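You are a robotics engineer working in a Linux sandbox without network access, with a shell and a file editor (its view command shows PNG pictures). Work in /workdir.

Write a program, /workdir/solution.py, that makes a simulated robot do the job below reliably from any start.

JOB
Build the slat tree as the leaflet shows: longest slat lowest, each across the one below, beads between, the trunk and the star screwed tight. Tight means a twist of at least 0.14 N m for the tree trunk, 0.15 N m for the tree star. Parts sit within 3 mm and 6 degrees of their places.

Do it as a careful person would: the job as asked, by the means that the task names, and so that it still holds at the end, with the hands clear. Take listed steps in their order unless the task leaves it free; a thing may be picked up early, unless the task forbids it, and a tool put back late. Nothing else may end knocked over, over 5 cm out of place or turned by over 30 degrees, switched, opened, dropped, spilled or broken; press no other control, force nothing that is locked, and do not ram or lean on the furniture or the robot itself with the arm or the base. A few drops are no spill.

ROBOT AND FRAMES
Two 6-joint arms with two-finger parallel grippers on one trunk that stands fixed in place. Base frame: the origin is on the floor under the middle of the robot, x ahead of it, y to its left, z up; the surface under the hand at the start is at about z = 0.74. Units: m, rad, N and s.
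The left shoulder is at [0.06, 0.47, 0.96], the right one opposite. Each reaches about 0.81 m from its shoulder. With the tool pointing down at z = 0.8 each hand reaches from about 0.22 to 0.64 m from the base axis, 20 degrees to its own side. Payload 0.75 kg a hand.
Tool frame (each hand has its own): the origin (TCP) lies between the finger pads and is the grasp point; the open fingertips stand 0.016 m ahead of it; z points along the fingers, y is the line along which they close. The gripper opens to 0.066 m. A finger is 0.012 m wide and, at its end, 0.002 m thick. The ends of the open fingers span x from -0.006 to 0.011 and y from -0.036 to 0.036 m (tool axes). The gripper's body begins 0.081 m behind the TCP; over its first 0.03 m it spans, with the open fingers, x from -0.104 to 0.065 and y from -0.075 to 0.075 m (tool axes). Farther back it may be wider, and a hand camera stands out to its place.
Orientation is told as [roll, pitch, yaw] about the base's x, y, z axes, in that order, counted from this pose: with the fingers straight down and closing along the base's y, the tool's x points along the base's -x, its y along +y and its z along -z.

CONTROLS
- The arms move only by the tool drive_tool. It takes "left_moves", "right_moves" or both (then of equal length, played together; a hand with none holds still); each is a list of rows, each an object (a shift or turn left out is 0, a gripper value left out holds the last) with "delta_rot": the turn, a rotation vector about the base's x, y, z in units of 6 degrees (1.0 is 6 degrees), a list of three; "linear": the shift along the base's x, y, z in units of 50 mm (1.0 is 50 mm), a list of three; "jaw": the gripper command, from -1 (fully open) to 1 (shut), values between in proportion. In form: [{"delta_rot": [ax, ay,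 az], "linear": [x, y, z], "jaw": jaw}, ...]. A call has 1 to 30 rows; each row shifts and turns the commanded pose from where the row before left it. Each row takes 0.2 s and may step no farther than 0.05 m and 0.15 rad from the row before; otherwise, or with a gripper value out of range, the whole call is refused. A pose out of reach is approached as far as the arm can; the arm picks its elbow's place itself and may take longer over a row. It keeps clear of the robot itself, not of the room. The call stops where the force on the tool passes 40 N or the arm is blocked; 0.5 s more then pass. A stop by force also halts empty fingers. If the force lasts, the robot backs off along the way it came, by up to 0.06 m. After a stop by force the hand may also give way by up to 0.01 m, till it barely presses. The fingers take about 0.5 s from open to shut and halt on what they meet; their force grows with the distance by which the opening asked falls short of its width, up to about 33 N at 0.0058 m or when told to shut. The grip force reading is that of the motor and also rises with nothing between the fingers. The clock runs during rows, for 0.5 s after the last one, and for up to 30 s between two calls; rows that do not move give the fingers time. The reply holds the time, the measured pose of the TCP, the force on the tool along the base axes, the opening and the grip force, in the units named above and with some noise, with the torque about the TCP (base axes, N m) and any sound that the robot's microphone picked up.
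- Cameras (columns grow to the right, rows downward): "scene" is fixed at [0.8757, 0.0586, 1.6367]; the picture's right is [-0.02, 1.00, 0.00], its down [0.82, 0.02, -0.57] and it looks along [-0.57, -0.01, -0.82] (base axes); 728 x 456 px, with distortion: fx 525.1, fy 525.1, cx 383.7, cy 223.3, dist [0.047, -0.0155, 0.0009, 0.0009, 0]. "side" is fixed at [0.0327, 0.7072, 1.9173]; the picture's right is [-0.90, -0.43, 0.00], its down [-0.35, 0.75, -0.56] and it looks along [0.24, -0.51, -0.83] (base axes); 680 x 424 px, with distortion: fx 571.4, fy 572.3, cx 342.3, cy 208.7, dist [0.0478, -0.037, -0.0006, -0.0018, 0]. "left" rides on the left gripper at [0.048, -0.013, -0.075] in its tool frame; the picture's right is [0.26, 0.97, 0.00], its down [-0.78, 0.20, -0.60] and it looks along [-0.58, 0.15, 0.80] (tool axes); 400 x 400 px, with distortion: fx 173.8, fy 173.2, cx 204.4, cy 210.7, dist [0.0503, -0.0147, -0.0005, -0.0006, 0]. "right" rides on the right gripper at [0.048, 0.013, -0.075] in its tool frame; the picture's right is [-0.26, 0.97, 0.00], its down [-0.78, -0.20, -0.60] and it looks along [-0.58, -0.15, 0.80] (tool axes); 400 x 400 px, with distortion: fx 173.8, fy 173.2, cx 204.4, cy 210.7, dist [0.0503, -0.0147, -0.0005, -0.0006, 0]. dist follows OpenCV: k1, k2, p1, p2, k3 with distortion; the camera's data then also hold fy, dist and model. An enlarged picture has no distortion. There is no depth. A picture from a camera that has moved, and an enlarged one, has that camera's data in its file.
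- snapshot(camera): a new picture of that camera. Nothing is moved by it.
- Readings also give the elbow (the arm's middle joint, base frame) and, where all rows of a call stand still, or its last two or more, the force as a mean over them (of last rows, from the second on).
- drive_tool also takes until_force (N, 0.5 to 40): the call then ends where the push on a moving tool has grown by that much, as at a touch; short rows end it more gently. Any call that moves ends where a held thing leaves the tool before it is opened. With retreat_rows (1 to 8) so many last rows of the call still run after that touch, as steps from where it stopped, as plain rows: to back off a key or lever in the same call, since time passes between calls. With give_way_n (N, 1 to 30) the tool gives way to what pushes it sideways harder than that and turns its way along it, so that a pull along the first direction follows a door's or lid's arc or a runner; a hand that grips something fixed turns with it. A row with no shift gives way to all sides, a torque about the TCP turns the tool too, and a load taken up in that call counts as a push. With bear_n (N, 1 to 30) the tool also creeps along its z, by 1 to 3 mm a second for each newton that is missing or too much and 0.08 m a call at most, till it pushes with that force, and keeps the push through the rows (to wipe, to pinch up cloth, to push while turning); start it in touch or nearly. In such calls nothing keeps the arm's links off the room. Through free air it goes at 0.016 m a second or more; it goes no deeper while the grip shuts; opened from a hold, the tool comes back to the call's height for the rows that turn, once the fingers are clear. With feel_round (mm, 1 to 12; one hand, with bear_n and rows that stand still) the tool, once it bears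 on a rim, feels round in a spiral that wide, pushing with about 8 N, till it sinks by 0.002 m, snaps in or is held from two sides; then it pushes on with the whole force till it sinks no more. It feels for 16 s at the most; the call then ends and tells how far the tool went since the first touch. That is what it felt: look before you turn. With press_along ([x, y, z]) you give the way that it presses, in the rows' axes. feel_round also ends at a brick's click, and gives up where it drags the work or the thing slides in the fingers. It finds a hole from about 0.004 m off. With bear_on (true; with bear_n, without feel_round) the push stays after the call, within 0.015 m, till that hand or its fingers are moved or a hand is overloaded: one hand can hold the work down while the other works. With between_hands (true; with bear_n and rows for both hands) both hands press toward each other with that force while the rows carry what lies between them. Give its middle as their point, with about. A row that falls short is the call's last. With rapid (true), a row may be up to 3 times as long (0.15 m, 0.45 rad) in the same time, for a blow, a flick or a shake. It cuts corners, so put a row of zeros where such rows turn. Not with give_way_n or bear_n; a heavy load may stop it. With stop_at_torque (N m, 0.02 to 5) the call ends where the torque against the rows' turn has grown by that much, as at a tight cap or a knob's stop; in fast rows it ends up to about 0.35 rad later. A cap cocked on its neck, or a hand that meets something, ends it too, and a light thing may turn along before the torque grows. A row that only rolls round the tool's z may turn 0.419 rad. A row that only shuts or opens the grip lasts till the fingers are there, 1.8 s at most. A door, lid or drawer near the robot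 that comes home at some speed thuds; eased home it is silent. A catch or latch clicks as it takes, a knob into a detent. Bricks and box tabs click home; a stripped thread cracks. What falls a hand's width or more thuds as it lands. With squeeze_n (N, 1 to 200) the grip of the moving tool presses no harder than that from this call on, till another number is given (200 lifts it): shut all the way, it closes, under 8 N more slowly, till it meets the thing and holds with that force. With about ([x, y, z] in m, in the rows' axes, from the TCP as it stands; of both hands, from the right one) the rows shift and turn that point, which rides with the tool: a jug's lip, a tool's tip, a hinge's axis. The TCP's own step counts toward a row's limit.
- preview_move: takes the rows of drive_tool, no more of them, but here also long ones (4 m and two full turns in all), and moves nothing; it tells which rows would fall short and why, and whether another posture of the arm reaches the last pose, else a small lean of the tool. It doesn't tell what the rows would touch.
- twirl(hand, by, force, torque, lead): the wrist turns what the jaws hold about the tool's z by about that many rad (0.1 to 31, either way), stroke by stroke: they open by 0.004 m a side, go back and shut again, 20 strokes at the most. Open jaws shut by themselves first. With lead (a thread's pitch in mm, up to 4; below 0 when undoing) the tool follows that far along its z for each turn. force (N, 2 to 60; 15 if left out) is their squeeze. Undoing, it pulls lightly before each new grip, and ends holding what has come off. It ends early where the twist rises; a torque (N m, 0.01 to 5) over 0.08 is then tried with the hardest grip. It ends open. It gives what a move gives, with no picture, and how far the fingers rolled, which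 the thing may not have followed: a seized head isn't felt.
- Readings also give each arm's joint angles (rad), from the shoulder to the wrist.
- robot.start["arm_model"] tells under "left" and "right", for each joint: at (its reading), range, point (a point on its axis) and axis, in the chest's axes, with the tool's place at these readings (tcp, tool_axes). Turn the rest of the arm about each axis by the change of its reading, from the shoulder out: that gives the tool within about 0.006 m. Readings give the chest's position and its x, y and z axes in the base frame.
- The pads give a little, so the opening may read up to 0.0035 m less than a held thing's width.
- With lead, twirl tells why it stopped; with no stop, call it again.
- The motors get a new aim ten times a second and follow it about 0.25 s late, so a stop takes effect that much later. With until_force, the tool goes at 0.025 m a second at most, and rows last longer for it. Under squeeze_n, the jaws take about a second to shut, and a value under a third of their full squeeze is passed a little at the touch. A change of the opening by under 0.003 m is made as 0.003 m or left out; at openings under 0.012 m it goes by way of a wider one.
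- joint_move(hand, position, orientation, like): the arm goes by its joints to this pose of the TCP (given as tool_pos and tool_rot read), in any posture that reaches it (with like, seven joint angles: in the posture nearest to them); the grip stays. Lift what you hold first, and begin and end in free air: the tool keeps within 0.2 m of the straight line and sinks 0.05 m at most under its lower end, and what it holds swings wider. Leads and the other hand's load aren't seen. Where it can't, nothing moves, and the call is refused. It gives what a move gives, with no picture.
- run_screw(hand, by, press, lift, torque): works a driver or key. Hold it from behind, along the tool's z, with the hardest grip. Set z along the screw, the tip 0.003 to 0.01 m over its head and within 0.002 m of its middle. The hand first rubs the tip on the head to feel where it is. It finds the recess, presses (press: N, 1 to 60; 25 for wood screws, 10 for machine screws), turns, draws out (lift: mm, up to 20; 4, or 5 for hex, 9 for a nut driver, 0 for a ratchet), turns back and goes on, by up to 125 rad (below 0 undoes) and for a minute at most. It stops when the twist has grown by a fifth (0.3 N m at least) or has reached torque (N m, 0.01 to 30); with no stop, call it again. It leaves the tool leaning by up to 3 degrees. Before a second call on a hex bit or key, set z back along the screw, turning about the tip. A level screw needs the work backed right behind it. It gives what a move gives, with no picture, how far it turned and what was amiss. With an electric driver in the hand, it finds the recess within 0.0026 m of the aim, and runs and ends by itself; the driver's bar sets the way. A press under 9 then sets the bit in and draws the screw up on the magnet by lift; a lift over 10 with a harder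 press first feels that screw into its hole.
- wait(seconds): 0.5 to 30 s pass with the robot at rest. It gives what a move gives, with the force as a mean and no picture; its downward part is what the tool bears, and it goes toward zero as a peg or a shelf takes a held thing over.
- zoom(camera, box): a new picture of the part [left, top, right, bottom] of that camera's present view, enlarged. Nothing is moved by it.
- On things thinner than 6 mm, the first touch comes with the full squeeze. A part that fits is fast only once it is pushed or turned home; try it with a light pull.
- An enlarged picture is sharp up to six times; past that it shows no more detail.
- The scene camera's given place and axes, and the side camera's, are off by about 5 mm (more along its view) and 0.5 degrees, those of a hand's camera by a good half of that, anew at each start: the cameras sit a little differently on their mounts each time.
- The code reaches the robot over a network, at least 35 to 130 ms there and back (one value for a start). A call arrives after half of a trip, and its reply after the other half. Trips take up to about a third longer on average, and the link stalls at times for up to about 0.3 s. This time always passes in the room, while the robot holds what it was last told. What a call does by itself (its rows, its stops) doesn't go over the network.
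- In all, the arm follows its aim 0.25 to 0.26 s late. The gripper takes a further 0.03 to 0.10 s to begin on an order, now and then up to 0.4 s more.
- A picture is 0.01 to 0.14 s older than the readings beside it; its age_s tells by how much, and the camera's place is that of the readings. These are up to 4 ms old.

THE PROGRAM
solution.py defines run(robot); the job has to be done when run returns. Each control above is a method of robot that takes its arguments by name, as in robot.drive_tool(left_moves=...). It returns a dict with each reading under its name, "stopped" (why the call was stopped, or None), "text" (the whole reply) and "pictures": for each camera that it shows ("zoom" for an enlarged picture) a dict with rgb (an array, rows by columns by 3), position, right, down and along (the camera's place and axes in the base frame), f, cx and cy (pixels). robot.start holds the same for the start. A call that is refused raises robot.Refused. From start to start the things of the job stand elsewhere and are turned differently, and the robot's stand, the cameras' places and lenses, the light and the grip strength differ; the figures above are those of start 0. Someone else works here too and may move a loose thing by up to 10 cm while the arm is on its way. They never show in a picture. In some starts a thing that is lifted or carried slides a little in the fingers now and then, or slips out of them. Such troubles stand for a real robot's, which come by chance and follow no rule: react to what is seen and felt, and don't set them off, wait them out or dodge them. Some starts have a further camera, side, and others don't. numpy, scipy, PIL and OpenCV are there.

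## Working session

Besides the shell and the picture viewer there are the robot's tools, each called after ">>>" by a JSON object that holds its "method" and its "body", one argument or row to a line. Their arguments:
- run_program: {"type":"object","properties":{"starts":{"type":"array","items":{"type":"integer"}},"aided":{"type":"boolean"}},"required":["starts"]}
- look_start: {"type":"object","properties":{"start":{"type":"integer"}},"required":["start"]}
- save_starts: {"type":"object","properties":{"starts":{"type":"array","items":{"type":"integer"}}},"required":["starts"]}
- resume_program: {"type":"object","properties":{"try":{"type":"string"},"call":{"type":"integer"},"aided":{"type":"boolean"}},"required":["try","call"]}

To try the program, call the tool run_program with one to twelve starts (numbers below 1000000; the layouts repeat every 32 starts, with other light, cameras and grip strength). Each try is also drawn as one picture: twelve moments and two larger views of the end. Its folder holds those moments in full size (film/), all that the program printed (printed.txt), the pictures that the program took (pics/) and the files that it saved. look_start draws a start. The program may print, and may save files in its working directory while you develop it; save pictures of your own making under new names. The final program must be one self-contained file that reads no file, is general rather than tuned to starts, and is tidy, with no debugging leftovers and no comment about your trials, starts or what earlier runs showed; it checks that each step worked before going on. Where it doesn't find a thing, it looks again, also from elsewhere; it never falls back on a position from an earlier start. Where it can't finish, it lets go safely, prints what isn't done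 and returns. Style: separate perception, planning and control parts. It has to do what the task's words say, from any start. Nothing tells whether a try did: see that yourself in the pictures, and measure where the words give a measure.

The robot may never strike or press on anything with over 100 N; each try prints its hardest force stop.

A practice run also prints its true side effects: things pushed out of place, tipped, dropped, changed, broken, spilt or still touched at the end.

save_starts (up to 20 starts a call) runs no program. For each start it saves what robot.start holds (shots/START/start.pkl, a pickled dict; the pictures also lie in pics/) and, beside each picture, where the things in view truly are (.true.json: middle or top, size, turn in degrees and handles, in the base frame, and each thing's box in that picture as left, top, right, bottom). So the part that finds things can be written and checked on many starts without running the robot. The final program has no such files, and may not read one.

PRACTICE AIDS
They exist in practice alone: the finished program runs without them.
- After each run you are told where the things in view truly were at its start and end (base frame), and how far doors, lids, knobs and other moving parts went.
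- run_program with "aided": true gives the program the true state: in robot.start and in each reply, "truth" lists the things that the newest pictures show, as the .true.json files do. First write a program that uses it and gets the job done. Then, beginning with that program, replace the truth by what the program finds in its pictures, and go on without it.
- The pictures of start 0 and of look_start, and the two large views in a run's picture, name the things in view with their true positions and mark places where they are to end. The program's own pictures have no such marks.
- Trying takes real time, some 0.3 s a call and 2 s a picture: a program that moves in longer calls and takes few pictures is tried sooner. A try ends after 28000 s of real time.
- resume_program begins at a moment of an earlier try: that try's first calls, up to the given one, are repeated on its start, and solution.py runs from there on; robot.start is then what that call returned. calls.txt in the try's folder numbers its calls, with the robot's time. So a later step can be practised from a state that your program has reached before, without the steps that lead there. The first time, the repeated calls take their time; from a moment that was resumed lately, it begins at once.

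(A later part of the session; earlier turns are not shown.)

>>> {"method": "run_program", "body": {
  "starts": [52,65,66,69,70,71,72,73,74,75,76,77],
  "aided": true
}}

```text
start 52: the program ran to its end; ended at 1660 s after 1013 calls; force stops 1, the hardest at 40 N; side effects: none; picture: runs/027_start52/film.png
truly, at the start (base frame, m): cast stone base middle [0.478, -0.031, 0.758], turned 12.0 degrees; tree slat middle [0.411, 0.172, 0.745], turned -93.0 degrees; barrel bead middle [0.28, -0.087, 0.747], turned 143.0 degrees; tree slat middle [0.58, 0.183, 0.745], turned -92.0 degrees; barrel bead middle [0.426, -0.169, 0.747], turned -179.0 degrees; tree slat middle [0.288, 0.132, 0.745], turned -70.0 degrees; barrel bead middle [0.382, -0.095, 0.747], turned -142.0 degrees; tree slat middle [0.507, 0.225, 0.745], turned -87.0 degrees; barrel bead middle [0.298, -0.161, 0.747], turned -164.0 degrees; tree slat middle [0.359, 0.129, 0.745], turned -85.0 degrees; barrel bead middle [0.316, -0.311, 0.747], turned -89.0 degrees; tree slat middle [0.46, 0.215, 0.745], turned 84.0 degrees; tree trunk middle [0.499, -0.169, 0.838], turned -154.0 degrees; tree star middle [0.534, -0.241, 0.781], turned -64.0 degrees; trunk holder middle [0.517, -0.205, 0.748], turned -64.0 degrees; ring quarter middle [0.326, -0.435, 0.749], turned -92.0 degrees
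truly, at the end (base frame, m): cast stone base middle [0.362, -0.063, 0.758], turned -22.0 degrees; tree slat middle [0.361, -0.062, 0.805], turned 150.0 degrees; barrel bead middle [0.362, -0.062, 0.921], turned -147.0 degrees; tree slat middle [0.361, -0.062, 0.831], turned -120.0 degrees; barrel bead middle [0.362, -0.062, 0.818], turned -169.0 degrees; tree slat middle [0.361, -0.062, 0.857], turned 151.0 degrees; barrel bead middle [0.362, -0.062, 0.869], turned 106.0 degrees; tree slat middle [0.362, -0.062, 0.882], turned -120.0 degrees; barrel bead middle [0.362, -0.062, 0.895], turned 147.0 degrees; tree slat middle [0.362, -0.062, 0.908], turned 151.0 degrees; barrel bead middle [0.362, -0.062, 0.844], turned 17.0 degrees; tree slat middle [0.362, -0.062, 0.934], turned -118.0 degrees; tree trunk middle [0.362, -0.063, 0.858], turned -133.0 degrees; tree star middle [0.362, -0.063, 0.973], turned -24.0 degrees; ring quarter middle [0.326, -0.435, 0.749], turned -92.0 degrees; trunk holder middle [0.515, -0.206, 0.748], turned -64.0 degrees
To set the base within reach: the right hand was stopped: stopped in row 5 (right hand): the force on the tool passed its limit at 40 N (the readings are from after the stop); the commanded pose is now the measured one
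To set the base within reach: there is no place to lay the base down
The tree is built.
calls 1013 sim 1658 real 2685 cpu 112

start 65: the program ran to its end; ended at 1378 s after 848 calls; force stops 0; side effects: none; picture: runs/027_start65/film.png
truly, at the start (base frame, m): cast stone base middle [0.48, -0.001, 0.758], turned -13.0 degrees; tree slat middle [0.366, 0.242, 0.745], turned -88.0 degrees; barrel bead middle [0.322, -0.066, 0.747], turned -98.0 degrees; tree slat middle [0.535, 0.253, 0.745], turned -98.0 degrees; barrel bead middle [0.389, -0.077, 0.747], turned 170.0 degrees; tree slat middle [0.258, 0.13, 0.745], turned -90.0 degrees; barrel bead middle [0.428, -0.242, 0.747], turned -169.0 degrees; tree slat middle [0.466, 0.243, 0.745], turned -88.0 degrees; barrel bead middle [0.333, -0.128, 0.747], turned -171.0 degrees; tree slat middle [0.289, 0.292, 0.745], turned -61.0 degrees; barrel bead middle [0.353, -0.2, 0.747], turned -115.0 degrees; tree slat middle [0.413, 0.223, 0.745], turned -98.0 degrees; tree trunk middle [0.501, -0.161, 0.838], turned -175.0 degrees; tree star middle [0.507, -0.241, 0.781], turned -85.0 degrees; trunk holder middle [0.504, -0.201, 0.748], turned -85.0 degrees; ring quarter middle [0.276, -0.385, 0.749], turned -92.0 degrees
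truly, at the end (base frame, m): cast stone base middle [0.317, -0.032, 0.758], turned -29.0 degrees; tree slat middle [0.317, -0.032, 0.805], turned 142.0 degrees; barrel bead middle [0.317, -0.032, 0.895], turned -121.0 degrees; tree slat middle [0.317, -0.032, 0.831], turned -128.0 degrees; barrel bead middle [0.317, -0.032, 0.921], turned 134.0 degrees; tree slat middle [0.317, -0.032, 0.857], turned 141.0 degrees; barrel bead middle [0.317, -0.032, 0.869], turned -151.0 degrees; tree slat middle [0.317, -0.032, 0.882], turned 51.0 degrees; barrel bead middle [0.317, -0.032, 0.844], turned -172.0 degrees; tree slat middle [0.317, -0.032, 0.908], turned 139.0 degrees; barrel bead middle [0.317, -0.032, 0.818], turned -91.0 degrees; tree slat middle [0.317, -0.032, 0.934], turned 52.0 degrees; tree trunk middle [0.317, -0.032, 0.858], turned -152.0 degrees; tree star middle [0.317, -0.032, 0.973], turned -18.0 degrees; ring quarter middle [0.276, -0.385, 0.749], turned -92.0 degrees; ring quarter middle [0.381, -0.385, 0.749], turned -88.0 degrees
To thread bead 1: the bead is not where it was
The tree is built.
calls 848 sim 1376 real 2451 cpu 113

start 66: the program ran to its end; ended at 971 s after 582 calls; force stops 3, the hardest at 40 N; side effects: none; picture: runs/027_start66/film.png
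truly, at the start (base frame, m): cast stone base middle [0.414, -0.03, 0.758], turned -77.0 degrees; tree slat middle [0.31, 0.209, 0.745], turned -91.0 degrees; barrel bead middle [0.221, -0.105, 0.747], turned 161.0 degrees; tree slat middle [0.51, 0.198, 0.745], turned -87.0 degrees; barrel bead middle [0.274, -0.142, 0.747], turned -155.0 degrees; tree slat middle [0.19, 0.157, 0.745], turned -92.0 degrees; barrel bead middle [0.373, -0.269, 0.747], turned 34.0 degrees; tree slat middle [0.421, 0.24, 0.745], turned -96.0 degrees; barrel bead middle [0.33, -0.148, 0.747], turned -151.0 degrees; tree slat middle [0.238, 0.198, 0.745], turned -85.0 degrees; barrel bead middle [0.242, -0.227, 0.747], turned -97.0 degrees; tree slat middle [0.398, 0.106, 0.745], turned -120.0 degrees; tree trunk middle [0.446, -0.194, 0.838], turned -160.0 degrees; tree star middle [0.474, -0.269, 0.781], turned -70.0 degrees; trunk holder middle [0.46, -0.232, 0.748], turned -70.0 degrees; ring quarter middle [0.331, -0.435, 0.749], turned -88.0 degrees
truly, at the end (base frame, m): cast stone base middle [0.335, -0.043, 0.758], turned -63.0 degrees; tree slat middle [0.335, -0.042, 0.805], turned 142.0 degrees; barrel bead middle [0.268, -0.183, 0.747], turned -154.0 degrees; tree slat middle [0.336, -0.042, 0.83], turned -127.0 degrees; barrel bead middle [0.335, -0.043, 0.843], turned 172.0 degrees; tree slat middle [0.212, 0.155, 0.745], turned -86.0 degrees; barrel bead middle [0.373, -0.269, 0.747], turned 34.0 degrees; tree slat middle [0.421, 0.24, 0.745], turned -96.0 degrees; tree slat middle [0.33, 0.217, 0.745], turned -59.0 degrees; barrel bead middle [0.242, -0.227, 0.747], turned -97.0 degrees; tree slat middle [0.411, 0.096, 0.745], turned -127.0 degrees; tree trunk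 middle [0.335, -0.043, 0.858], turned 13.0 degrees; tree star middle [0.474, -0.269, 0.781], turned -70.0 degrees; ring quarter middle [0.226, -0.435, 0.749], turned -92.0 degrees; ring quarter middle [0.331, -0.435, 0.749], turned -88.0 degrees; trunk holder middle [0.46, -0.232, 0.748], turned -70.0 degrees
To thread bead 1: the bead is not where it was
To thread slat 3: the left hand was stopped: stopped in row 6 (left hand): the force on the tool passed its limit at 40 N (the readings are from after the stop); the commanded pose is now the measured one
To thread slat 3: the slat was out of reach
To thread slat 3: the left hand was stopped: stopped in row 3 (left hand): the force on the tool passed its limit at 40 N (the readings are from after the stop); the commanded pose is now the measured one
To thread slat 3: the slat was out of reach
To thread slat 3: the slat was out of reach
To thread slat 3: the left hand was stopped: stopped in row 6 (left hand): the force on the tool passed its limit at 40 N (the readings are from after the stop); the commanded pose is now the measured one
To thread slat 3: the slat was out of reach
Not done: thread slat 3; set slat 3 across; thread bead 3; thread slat 4; set slat 4 across; thread bead 4; thread slat 5; set slat 5 across; thread bead 5; thread slat 6; set slat 6 across; check the slats; put the star on; screw the star tight; check the tree
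calls 582 sim 963 real 976 cpu 102

start 69: the program ran to its end; ended at 1530 s after 918 calls; force stops 0; side effects: none; picture: runs/027_start69/film.png
truly, at the start (base frame, m): cast stone base middle [0.391, 0.109, 0.758], turned 140.0 degrees; tree slat middle [0.369, 0.332, 0.745], turned -94.0 degrees; barrel bead middle [0.271, 0.012, 0.747], turned 168.0 degrees; tree slat middle [0.526, 0.356, 0.745], turned -86.0 degrees; barrel bead middle [0.395, -0.025, 0.747], turned -154.0 degrees; tree slat middle [0.253, 0.225, 0.745], turned -85.0 degrees; barrel bead middle [0.3, -0.066, 0.747], turned 156.0 degrees; tree slat middle [0.47, 0.363, 0.745], turned -86.0 degrees; barrel bead middle [0.334, -0.005, 0.747], turned -21.0 degrees; tree slat middle [0.311, 0.305, 0.745], turned -97.0 degrees; barrel bead middle [0.242, -0.097, 0.747], turned -148.0 degrees; tree slat middle [0.434, 0.233, 0.745], turned -115.0 degrees; tree trunk middle [0.493, -0.059, 0.838], turned 168.0 degrees; tree star middle [0.476, -0.138, 0.781], turned -102.0 degrees; trunk holder middle [0.484, -0.098, 0.748], turned -102.0 degrees; ring quarter middle [0.381, -0.285, 0.749], turned -88.0 degrees
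truly, at the end (base frame, m): cast stone base middle [0.34, -0.077, 0.758], turned 128.0 degrees; tree slat middle [0.34, -0.077, 0.805], turned 154.0 degrees; barrel bead middle [0.34, -0.077, 0.818], turned 155.0 degrees; tree slat middle [0.34, -0.077, 0.831], turned 65.0 degrees; barrel bead middle [0.34, -0.077, 0.869], turned -149.0 degrees; tree slat middle [0.34, -0.077, 0.857], turned 154.0 degrees; barrel bead middle [0.34, -0.077, 0.844], turned -136.0 degrees; tree slat middle [0.34, -0.077, 0.882], turned -115.0 degrees; barrel bead middle [0.34, -0.077, 0.895], turned -37.0 degrees; tree slat middle [0.34, -0.077, 0.908], turned 152.0 degrees; barrel bead middle [0.34, -0.077, 0.921], turned 48.0 degrees; tree slat middle [0.34, -0.077, 0.934], turned 67.0 degrees; tree trunk middle [0.34, -0.077, 0.858], turned -171.0 degrees; tree star middle [0.34, -0.077, 0.973], turned -6.0 degrees; ring quarter middle [0.276, -0.285, 0.749], turned -92.0 degrees; ring quarter middle [0.381, -0.285, 0.749], turned -88.0 degrees
To set the base within reach: the bead is not where it was
The tree is built.
calls 918 sim 1528 real 2439 cpu 116

start 70: the program ran to its end; ended at 1378 s after 876 calls; force stops 0; side effects: none; picture: runs/027_start70/film.png
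truly, at the start (base frame, m): cast stone base middle [0.409, 0.044, 0.758], turned -100.0 degrees; tree slat middle [0.369, 0.256, 0.745], turned -94.0 degrees; barrel bead middle [0.28, 0.02, 0.747], turned 147.0 degrees; tree slat middle [0.526, 0.269, 0.745], turned -92.0 degrees; barrel bead middle [0.384, -0.11, 0.747], turned 178.0 degrees; tree slat middle [0.228, 0.241, 0.745], turned -92.0 degrees; barrel bead middle [0.281, -0.128, 0.747], turned -151.0 degrees; tree slat middle [0.475, 0.239, 0.745], turned -90.0 degrees; barrel bead middle [0.365, -0.222, 0.747], turned 150.0 degrees; tree slat middle [0.294, 0.149, 0.745], turned -103.0 degrees; barrel bead middle [0.354, -0.266, 0.747], turned 144.0 degrees; tree slat middle [0.424, 0.257, 0.745], turned -81.0 degrees; tree trunk middle [0.442, -0.125, 0.838], turned -177.0 degrees; tree star middle [0.446, -0.205, 0.781], turned -87.0 degrees; trunk holder middle [0.444, -0.165, 0.748], turned -87.0 degrees; ring quarter middle [0.381, -0.385, 0.749], turned -88.0 degrees
truly, at the end (base frame, m): cast stone base middle [0.334, -0.039, 0.758], turned -120.0 degrees; tree slat middle [0.335, -0.039, 0.805], turned 138.0 degrees; barrel bead middle [0.334, -0.039, 0.921], turned -88.0 degrees; tree slat middle [0.335, -0.039, 0.831], turned 49.0 degrees; barrel bead middle [0.334, -0.038, 0.895], turned 64.0 degrees; tree slat middle [0.334, -0.038, 0.856], turned -41.0 degrees; barrel bead middle [0.335, -0.038, 0.818], turned -129.0 degrees; tree slat middle [0.334, -0.038, 0.882], turned 48.0 degrees; barrel bead middle [0.335, -0.038, 0.844], turned -168.0 degrees; tree slat middle [0.334, -0.038, 0.908], turned 137.0 degrees; barrel bead middle [0.334, -0.038, 0.869], turned 162.0 degrees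; tree slat middle [0.334, -0.038, 0.934], turned 48.0 degrees; tree trunk middle [0.334, -0.039, 0.858], turned -46.0 degrees; tree star middle [0.334, -0.039, 0.973], turned -30.0 degrees; ring quarter middle [0.276, -0.385, 0.749], turned -92.0 degrees; ring quarter middle [0.381, -0.385, 0.749], turned -88.0 degrees
The tree is built.
calls 876 sim 1375 real 2408 cpu 105

start 71: the program ran to its end; ended at 1022 s after 697 calls; force stops 0; side effects: none; picture: runs/027_start71/film.png
truly, at the start (base frame, m): cast stone base middle [0.439, 0.083, 0.758], turned -100.0 degrees; tree slat middle [0.466, 0.25, 0.745], turned -89.0 degrees; barrel bead middle [0.477, -0.071, 0.747], turned -161.0 degrees; tree slat middle [0.652, 0.226, 0.745], turned -92.0 degrees; barrel bead middle [0.613, -0.008, 0.747], turned -44.0 degrees; tree slat middle [0.34, 0.239, 0.745], turned -87.0 degrees; barrel bead middle [0.456, -0.148, 0.747], turned -42.0 degrees; tree slat middle [0.575, 0.128, 0.745], turned -113.0 degrees; barrel bead middle [0.47, -0.217, 0.747], turned 165.0 degrees; tree slat middle [0.395, 0.236, 0.745], turned 75.0 degrees; barrel bead middle [0.33, -0.204, 0.747], turned 92.0 degrees; tree slat middle [0.549, 0.238, 0.745], turned -84.0 degrees; tree trunk middle [0.61, -0.128, 0.838], turned 158.0 degrees; tree star middle [0.58, -0.202, 0.781], turned -112.0 degrees; trunk holder middle [0.595, -0.165, 0.748], turned -112.0 degrees; ring quarter middle [0.376, -0.385, 0.749], turned -92.0 degrees
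truly, at the end (base frame, m): cast stone base middle [0.345, -0.051, 0.758], turned -120.0 degrees; tree slat middle [0.344, -0.05, 0.805], turned 158.0 degrees; tree slat middle [0.345, -0.05, 0.83], turned -111.0 degrees; barrel bead middle [0.651, 0.011, 0.747], turned -56.0 degrees; tree slat middle [0.345, -0.051, 0.856], turned 158.0 degrees; barrel bead middle [0.345, -0.051, 0.895], turned -29.0 degrees; tree slat middle [0.345, -0.051, 0.882], turned -111.0 degrees; tree slat middle [0.345, -0.05, 0.908], turned -22.0 degrees; tree slat middle [0.549, 0.238, 0.745], turned -84.0 degrees; tree trunk middle [0.345, -0.051, 0.858], turned -168.0 degrees; tree star middle [0.58, -0.202, 0.781], turned -112.0 degrees; ring quarter middle [0.376, -0.385, 0.749], turned -92.0 degrees; ring quarter middle [0.481, -0.386, 0.749], turned -88.0 degrees; ring quarter middle [0.586, -0.386, 0.749], turned -87.0 degrees; ring quarter middle [0.588, -0.582, 0.749], turned -68.0 degrees; flower figure middle [0.52, -0.764, 0.773], turned -90.0 degrees
To thread bead 2: the bead slipped out of the right hand
To thread bead 5: the bead was out of reach
To thread bead 5: the bead was out of reach
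To thread bead 5: the bead was out of reach
To thread bead 5: the bead was out of reach
To thread bead 5: the bead was out of reach
To thread bead 5: the bead was out of reach
To thread bead 5: the bead was out of reach
Not done: thread bead 5; thread slat 6; set slat 6 across; check the slats; put the star on; screw the star tight; check the tree
calls 697 sim 999 real 1193 cpu 88

start 72: the program ran to its end; ended at 1350 s after 857 calls; force stops 0; side effects: none; picture: runs/027_start72/film.png
truly, at the start (base frame, m): cast stone base middle [0.399, -0.002, 0.758], turned -12.0 degrees; tree slat middle [0.357, 0.207, 0.745], turned -86.0 degrees; barrel bead middle [0.298, -0.037, 0.747], turned -57.0 degrees; tree slat middle [0.554, 0.145, 0.745], turned -88.0 degrees; barrel bead middle [0.438, -0.162, 0.747], turned -169.0 degrees; tree slat middle [0.258, 0.109, 0.745], turned 89.0 degrees; barrel bead middle [0.41, -0.261, 0.747], turned 173.0 degrees; tree slat middle [0.487, 0.132, 0.745], turned -93.0 degrees; barrel bead middle [0.249, -0.199, 0.747], turned 159.0 degrees; tree slat middle [0.309, 0.2, 0.745], turned -87.0 degrees; barrel bead middle [0.397, -0.316, 0.747], turned -170.0 degrees; tree slat middle [0.427, 0.187, 0.745], turned -85.0 degrees; tree trunk middle [0.52, -0.07, 0.838], turned -175.0 degrees; tree star middle [0.527, -0.149, 0.781], turned -85.0 degrees; trunk holder middle [0.523, -0.11, 0.748], turned -85.0 degrees; ring quarter middle [0.276, -0.435, 0.749], turned -92.0 degrees
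truly, at the end (base frame, m): cast stone base middle [0.336, -0.044, 0.758], turned -20.0 degrees; tree slat middle [0.336, -0.044, 0.805], turned 140.0 degrees; barrel bead middle [0.336, -0.044, 0.921], turned -152.0 degrees; tree slat middle [0.336, -0.044, 0.831], turned -130.0 degrees; barrel bead middle [0.336, -0.044, 0.818], turned -109.0 degrees; tree slat middle [0.336, -0.044, 0.856], turned 139.0 degrees; barrel bead middle [0.336, -0.044, 0.869], turned -143.0 degrees; tree slat middle [0.336, -0.045, 0.882], turned -130.0 degrees; barrel bead middle [0.337, -0.045, 0.844], turned 77.0 degrees; tree slat middle [0.336, -0.045, 0.908], turned 140.0 degrees; barrel bead middle [0.336, -0.045, 0.895], turned -140.0 degrees; tree slat middle [0.336, -0.045, 0.934], turned 50.0 degrees; tree trunk middle [0.336, -0.044, 0.858], turned -161.0 degrees; tree star middle [0.336, -0.044, 0.973], turned -39.0 degrees; ring quarter middle [0.276, -0.435, 0.749], turned -92.0 degrees; ring quarter middle [0.381, -0.435, 0.749], turned -88.0 degrees
To set the base within reach: the base is not where it was
To set the base within reach: the base slipped out of the right hand
The tree is built.
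calls 857 sim 1349 real 2288 cpu 113

start 73: the program ran to its end; ended at 1444 s after 895 calls; force stops 0; side effects: none; picture: runs/027_start73/film.png
truly, at the start (base frame, m): cast stone base middle [0.493, 0.083, 0.758], turned -164.0 degrees; tree slat middle [0.429, 0.275, 0.745], turned -89.0 degrees; barrel bead middle [0.347, -0.023, 0.747], turned -178.0 degrees; tree slat middle [0.594, 0.312, 0.745], turned -84.0 degrees; barrel bead middle [0.429, -0.039, 0.747], turned 167.0 degrees; tree slat middle [0.304, 0.296, 0.745], turned -83.0 degrees; barrel bead middle [0.286, -0.071, 0.747], turned -167.0 degrees; tree slat middle [0.529, 0.343, 0.745], turned -84.0 degrees; barrel bead middle [0.422, -0.179, 0.747], turned 160.0 degrees; tree slat middle [0.366, 0.268, 0.745], turned -79.0 degrees; barrel bead middle [0.329, -0.163, 0.747], turned 178.0 degrees; tree slat middle [0.472, 0.278, 0.745], turned -92.0 degrees; tree trunk middle [0.549, -0.064, 0.838], turned -178.0 degrees; tree star middle [0.552, -0.144, 0.781], turned -88.0 degrees; trunk holder middle [0.551, -0.104, 0.748], turned -88.0 degrees; ring quarter middle [0.326, -0.335, 0.749], turned -92.0 degrees
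truly, at the end (base frame, m): cast stone base middle [0.375, -0.091, 0.758], turned 173.0 degrees; tree slat middle [0.375, -0.091, 0.805], turned 71.0 degrees; barrel bead middle [0.375, -0.091, 0.844], turned 160.0 degrees; tree slat middle [0.375, -0.091, 0.831], turned -20.0 degrees; barrel bead middle [0.375, -0.091, 0.921], turned 147.0 degrees; tree slat middle [0.375, -0.091, 0.857], turned 70.0 degrees; barrel bead middle [0.375, -0.091, 0.895], turned 171.0 degrees; tree slat middle [0.375, -0.091, 0.882], turned 160.0 degrees; barrel bead middle [0.375, -0.091, 0.818], turned -163.0 degrees; tree slat middle [0.375, -0.091, 0.908], turned 71.0 degrees; barrel bead middle [0.375, -0.091, 0.869], turned -167.0 degrees; tree slat middle [0.375, -0.091, 0.934], turned 166.0 degrees; tree trunk middle [0.375, -0.091, 0.858], turned -176.0 degrees; tree star middle [0.375, -0.091, 0.973], turned 133.0 degrees; ring quarter middle [0.326, -0.335, 0.749], turned -92.0 degrees; ring quarter middle [0.431, -0.335, 0.749], turned -88.0 degrees
The tree is built.
calls 895 sim 1441 real 2296 cpu 95

start 74: the program ran to its end; ended at 1491 s after 894 calls; force stops 0; side effects: none; picture: runs/027_start74/film.png
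truly, at the start (base frame, m): cast stone base middle [0.564, 0.093, 0.758], turned 129.0 degrees; tree slat middle [0.476, 0.279, 0.745], turned -92.0 degrees; barrel bead middle [0.349, 0.026, 0.747], turned -180.0 degrees; tree slat middle [0.637, 0.3, 0.745], turned -92.0 degrees; barrel bead middle [0.47, -0.052, 0.747], turned -38.0 degrees; tree slat middle [0.351, 0.227, 0.745], turned -89.0 degrees; barrel bead middle [0.466, -0.097, 0.747], turned -165.0 degrees; tree slat middle [0.594, 0.246, 0.745], turned -91.0 degrees; barrel bead middle [0.386, -0.084, 0.747], turned -169.0 degrees; tree slat middle [0.418, 0.226, 0.745], turned -98.0 degrees; barrel bead middle [0.356, -0.224, 0.747], turned 35.0 degrees; tree slat middle [0.539, 0.259, 0.745], turned -74.0 degrees; tree trunk middle [0.545, -0.049, 0.838], turned -168.0 degrees; tree star middle [0.562, -0.127, 0.781], turned -78.0 degrees; trunk holder middle [0.554, -0.088, 0.748], turned -78.0 degrees; ring quarter middle [0.376, -0.335, 0.749], turned -92.0 degrees
truly, at the end (base frame, m): cast stone base middle [0.369, -0.06, 0.758], turned 100.0 degrees; tree slat middle [0.369, -0.061, 0.805], turned 156.0 degrees; barrel bead middle [0.369, -0.06, 0.921], turned -175.0 degrees; tree slat middle [0.369, -0.06, 0.831], turned -115.0 degrees; barrel bead middle [0.369, -0.06, 0.895], turned -51.0 degrees; tree slat middle [0.369, -0.06, 0.856], turned 156.0 degrees; barrel bead middle [0.369, -0.06, 0.818], turned -116.0 degrees; tree slat middle [0.369, -0.06, 0.882], turned -115.0 degrees; barrel bead middle [0.369, -0.06, 0.869], turned -139.0 degrees; tree slat middle [0.369, -0.06, 0.908], turned 155.0 degrees; barrel bead middle [0.369, -0.06, 0.844], turned -45.0 degrees; tree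 slat middle [0.369, -0.06, 0.934], turned -113.0 degrees; tree trunk middle [0.369, -0.06, 0.858], turned -144.0 degrees; tree star middle [0.369, -0.06, 0.973], turned 148.0 degrees; ring quarter middle [0.376, -0.335, 0.749], turned -92.0 degrees; ring quarter middle [0.481, -0.336, 0.749], turned -88.0 degrees
The tree is built.
calls 894 sim 1489 real 2471 cpu 123

start 75: the program ran to its end; ended at 1313 s after 822 calls; force stops 0; side effects: none; picture: runs/027_start75/film.png
truly, at the start (base frame, m): cast stone base middle [0.392, -0.035, 0.758], turned -121.0 degrees; tree slat middle [0.416, 0.15, 0.745], turned -89.0 degrees; barrel bead middle [0.393, -0.131, 0.747], turned 177.0 degrees; tree slat middle [0.588, 0.188, 0.745], turned -100.0 degrees; barrel bead middle [0.393, -0.183, 0.747], turned -165.0 degrees; tree slat middle [0.268, 0.096, 0.745], turned -89.0 degrees; barrel bead middle [0.297, -0.269, 0.747], turned -176.0 degrees; tree slat middle [0.522, 0.104, 0.745], turned -88.0 degrees; barrel bead middle [0.344, -0.2, 0.747], turned -3.0 degrees; tree slat middle [0.355, 0.096, 0.745], turned -80.0 degrees; barrel bead middle [0.36, -0.32, 0.747], turned 41.0 degrees; tree slat middle [0.47, 0.12, 0.745], turned -75.0 degrees; tree trunk middle [0.513, -0.197, 0.838], turned 170.0 degrees; tree star middle [0.5, -0.276, 0.781], turned -100.0 degrees; trunk holder middle [0.507, -0.237, 0.748], turned -100.0 degrees; ring quarter middle [0.326, -0.485, 0.749], turned -92.0 degrees
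truly, at the end (base frame, m): cast stone base middle [0.335, -0.041, 0.758], turned -126.0 degrees; tree slat middle [0.335, -0.041, 0.805], turned 140.0 degrees; barrel bead middle [0.335, -0.041, 0.818], turned 179.0 degrees; tree slat middle [0.334, -0.041, 0.831], turned -131.0 degrees; barrel bead middle [0.335, -0.041, 0.844], turned -146.0 degrees; tree slat middle [0.335, -0.041, 0.857], turned -38.0 degrees; barrel bead middle [0.335, -0.041, 0.895], turned -147.0 degrees; tree slat middle [0.335, -0.041, 0.882], turned -129.0 degrees; barrel bead middle [0.335, -0.041, 0.869], turned 8.0 degrees; tree slat middle [0.335, -0.041, 0.908], turned -41.0 degrees; barrel bead middle [0.335, -0.041, 0.921], turned 76.0 degrees; tree slat middle [0.334, -0.041, 0.934], turned -131.0 degrees; tree trunk middle [0.335, -0.041, 0.858], turned -164.0 degrees; tree star middle [0.335, -0.041, 0.973], turned -20.0 degrees; ring quarter middle [0.326, -0.485, 0.749], turned -92.0 degrees; trunk holder middle [0.506, -0.238, 0.748], turned -100.0 degrees
The tree is built.
calls 822 sim 1312 real 2391 cpu 97

start 76: the program ran to its end; ended at 1230 s after 775 calls; force stops 0; side effects: none; picture: runs/027_start76/film.png
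truly, at the start (base frame, m): cast stone base middle [0.401, 0.001, 0.758], turned 18.0 degrees; tree slat middle [0.469, 0.202, 0.745], turned -86.0 degrees; barrel bead middle [0.401, -0.154, 0.747], turned -156.0 degrees; tree slat middle [0.636, 0.201, 0.745], turned -86.0 degrees; barrel bead middle [0.442, -0.113, 0.747], turned -179.0 degrees; tree slat middle [0.316, 0.177, 0.745], turned -86.0 degrees; barrel bead middle [0.515, -0.087, 0.747], turned 180.0 degrees; tree slat middle [0.572, 0.206, 0.745], turned -87.0 degrees; barrel bead middle [0.48, -0.165, 0.747], turned 169.0 degrees; tree slat middle [0.367, 0.141, 0.745], turned -95.0 degrees; barrel bead middle [0.351, -0.16, 0.747], turned -52.0 degrees; tree slat middle [0.522, 0.216, 0.745], turned -88.0 degrees; tree trunk middle [0.555, -0.165, 0.838], turned -146.0 degrees; tree star middle [0.599, -0.231, 0.781], turned -56.0 degrees; trunk holder middle [0.577, -0.198, 0.748], turned -56.0 degrees; ring quarter middle [0.376, -0.435, 0.749], turned -92.0 degrees
truly, at the end (base frame, m): cast stone base middle [0.332, -0.043, 0.758], turned 11.0 degrees; tree slat middle [0.331, -0.043, 0.805], turned 147.0 degrees; barrel bead middle [0.332, -0.043, 0.869], turned -158.0 degrees; tree slat middle [0.332, -0.043, 0.831], turned -121.0 degrees; barrel bead middle [0.332, -0.043, 0.844], turned -98.0 degrees; tree slat middle [0.332, -0.043, 0.857], turned 147.0 degrees; barrel bead middle [0.332, -0.043, 0.895], turned -169.0 degrees; tree slat middle [0.331, -0.043, 0.882], turned -121.0 degrees; barrel bead middle [0.332, -0.043, 0.921], turned -151.0 degrees; tree slat middle [0.332, -0.043, 0.908], turned -33.0 degrees; barrel bead middle [0.332, -0.043, 0.818], turned -62.0 degrees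; tree slat middle [0.331, -0.043, 0.934], turned -120.0 degrees; tree trunk middle [0.332, -0.043, 0.858], turned -121.0 degrees; tree star middle [0.332, -0.043, 0.973], turned -10.0 degrees; ring quarter middle [0.376, -0.435, 0.749], turned -92.0 degrees
The tree is built.
calls 775 sim 1229 real 2084 cpu 92

start 77: the program ran to its end; ended at 1385 s after 863 calls; force stops 0; side effects: none; picture: runs/027_start77/film.png
truly, at the start (base frame, m): cast stone base middle [0.474, 0.051, 0.758], turned -71.0 degrees; tree slat middle [0.42, 0.272, 0.745], turned -83.0 degrees; barrel bead middle [0.283, -0.042, 0.747], turned -137.0 degrees; tree slat middle [0.603, 0.198, 0.745], turned -92.0 degrees; barrel bead middle [0.484, -0.083, 0.747], turned -163.0 degrees; tree slat middle [0.288, 0.151, 0.745], turned -76.0 degrees; barrel bead middle [0.432, -0.078, 0.747], turned -142.0 degrees; tree slat middle [0.536, 0.266, 0.745], turned -71.0 degrees; barrel bead middle [0.395, -0.167, 0.747], turned -150.0 degrees; tree slat middle [0.356, 0.205, 0.745], turned -99.0 degrees; barrel bead middle [0.324, -0.269, 0.747], turned 170.0 degrees; tree slat middle [0.473, 0.25, 0.745], turned -94.0 degrees; tree trunk middle [0.553, -0.073, 0.838], turned 177.0 degrees; tree star middle [0.549, -0.153, 0.781], turned -93.0 degrees; trunk holder middle [0.551, -0.113, 0.748], turned -93.0 degrees; ring quarter middle [0.326, -0.385, 0.749], turned -92.0 degrees
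truly, at the end (base frame, m): cast stone base middle [0.358, -0.049, 0.758], turned -87.0 degrees; tree slat middle [0.358, -0.049, 0.805], turned 152.0 degrees; barrel bead middle [0.358, -0.048, 0.869], turned -89.0 degrees; tree slat middle [0.358, -0.048, 0.831], turned -116.0 degrees; barrel bead middle [0.358, -0.048, 0.895], turned 169.0 degrees; tree slat middle [0.358, -0.048, 0.857], turned 152.0 degrees; barrel bead middle [0.358, -0.048, 0.921], turned -115.0 degrees; tree slat middle [0.358, -0.048, 0.882], turned -117.0 degrees; barrel bead middle [0.358, -0.048, 0.818], turned -175.0 degrees; tree slat middle [0.358, -0.048, 0.908], turned 152.0 degrees; barrel bead middle [0.358, -0.048, 0.844], turned -133.0 degrees; tree slat middle [0.358, -0.048, 0.934], turned 65.0 degrees; tree trunk middle [0.358, -0.049, 0.858], turned -154.0 degrees; tree star middle [0.358, -0.049, 0.973], turned -5.0 degrees; ring quarter middle [0.326, -0.385, 0.749], turned -92.0 degrees; ring quarter middle [0.431, -0.385, 0.749], turned -88.0 degrees
The tree is built.
calls 863 sim 1383 real 2289 cpu 92
```

```bash
cd /workdir; df -h . | tail -1; ls runs | tail -15; wc -l src/*; cat dev/opt.py; cat dev/tr.sh; cat dev/q.py
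```

```text
/dev/vda        252G   12G   70G  15% /
026_start67
026_start68
026_start69
027_start52
027_start65
027_start66
027_start69
027_start70
027_start71
027_start72
027_start73
027_start74
027_start75
027_start76
027_start77
   149 src/10_geometry.py
   171 src/20_shapes.py
   297 src/30_estimate.py
   310 src/32_filter.py
    63 src/34_hand.py
   309 src/36_scene.py
   159 src/40_space.py
   342 src/42_plan.py
   157 src/50_control.py
   267 src/54_skills.py
   409 src/60_job.py
  2633 total
#!/bin/bash
# tr.sh RUN.START FROM TO [exclude pattern]
r=$(printf %03d ${1%.*}); awk -v a=$2 -v b=$3 '$1+0>=a && $1+0<=b' /workdir/runs/${r}_start${1#*.}/trace.txt | cut -c1-${W:-125} | grep -Ev "${4:-press }"
from lib import *
import glob
def show(r,a,b,hand):
    L=[e for f in sorted(glob.glob('../runs/%s/log_*.pkl'%r)) for e in pickle.load(open(f,'rb')) if a<=e['n']<=b]
    for e in L:
        if e['kind']=='move':
            q=e['r'];rows=e['args'].get(hand+'_moves',[]);print(e['n'],np.array(q[hand+'_tool_pos'])*1000,np.array(q[hand+'_tool_rot'])/DEG,q[hand+'_contact_force'],q[hand+'_finger_gap'],np.sum([x.get('linear',[0,0,0]) for x in rows],0)*50)
        elif 'tools' in e: k=hand=='right';print(e['n'],'tool est',e['tools'][k][0][:3,3]*1000,'pad',carry(e['tools'][k][0],(0,0,PAD))*1000)
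show('026_start63',584,590,'right')
```

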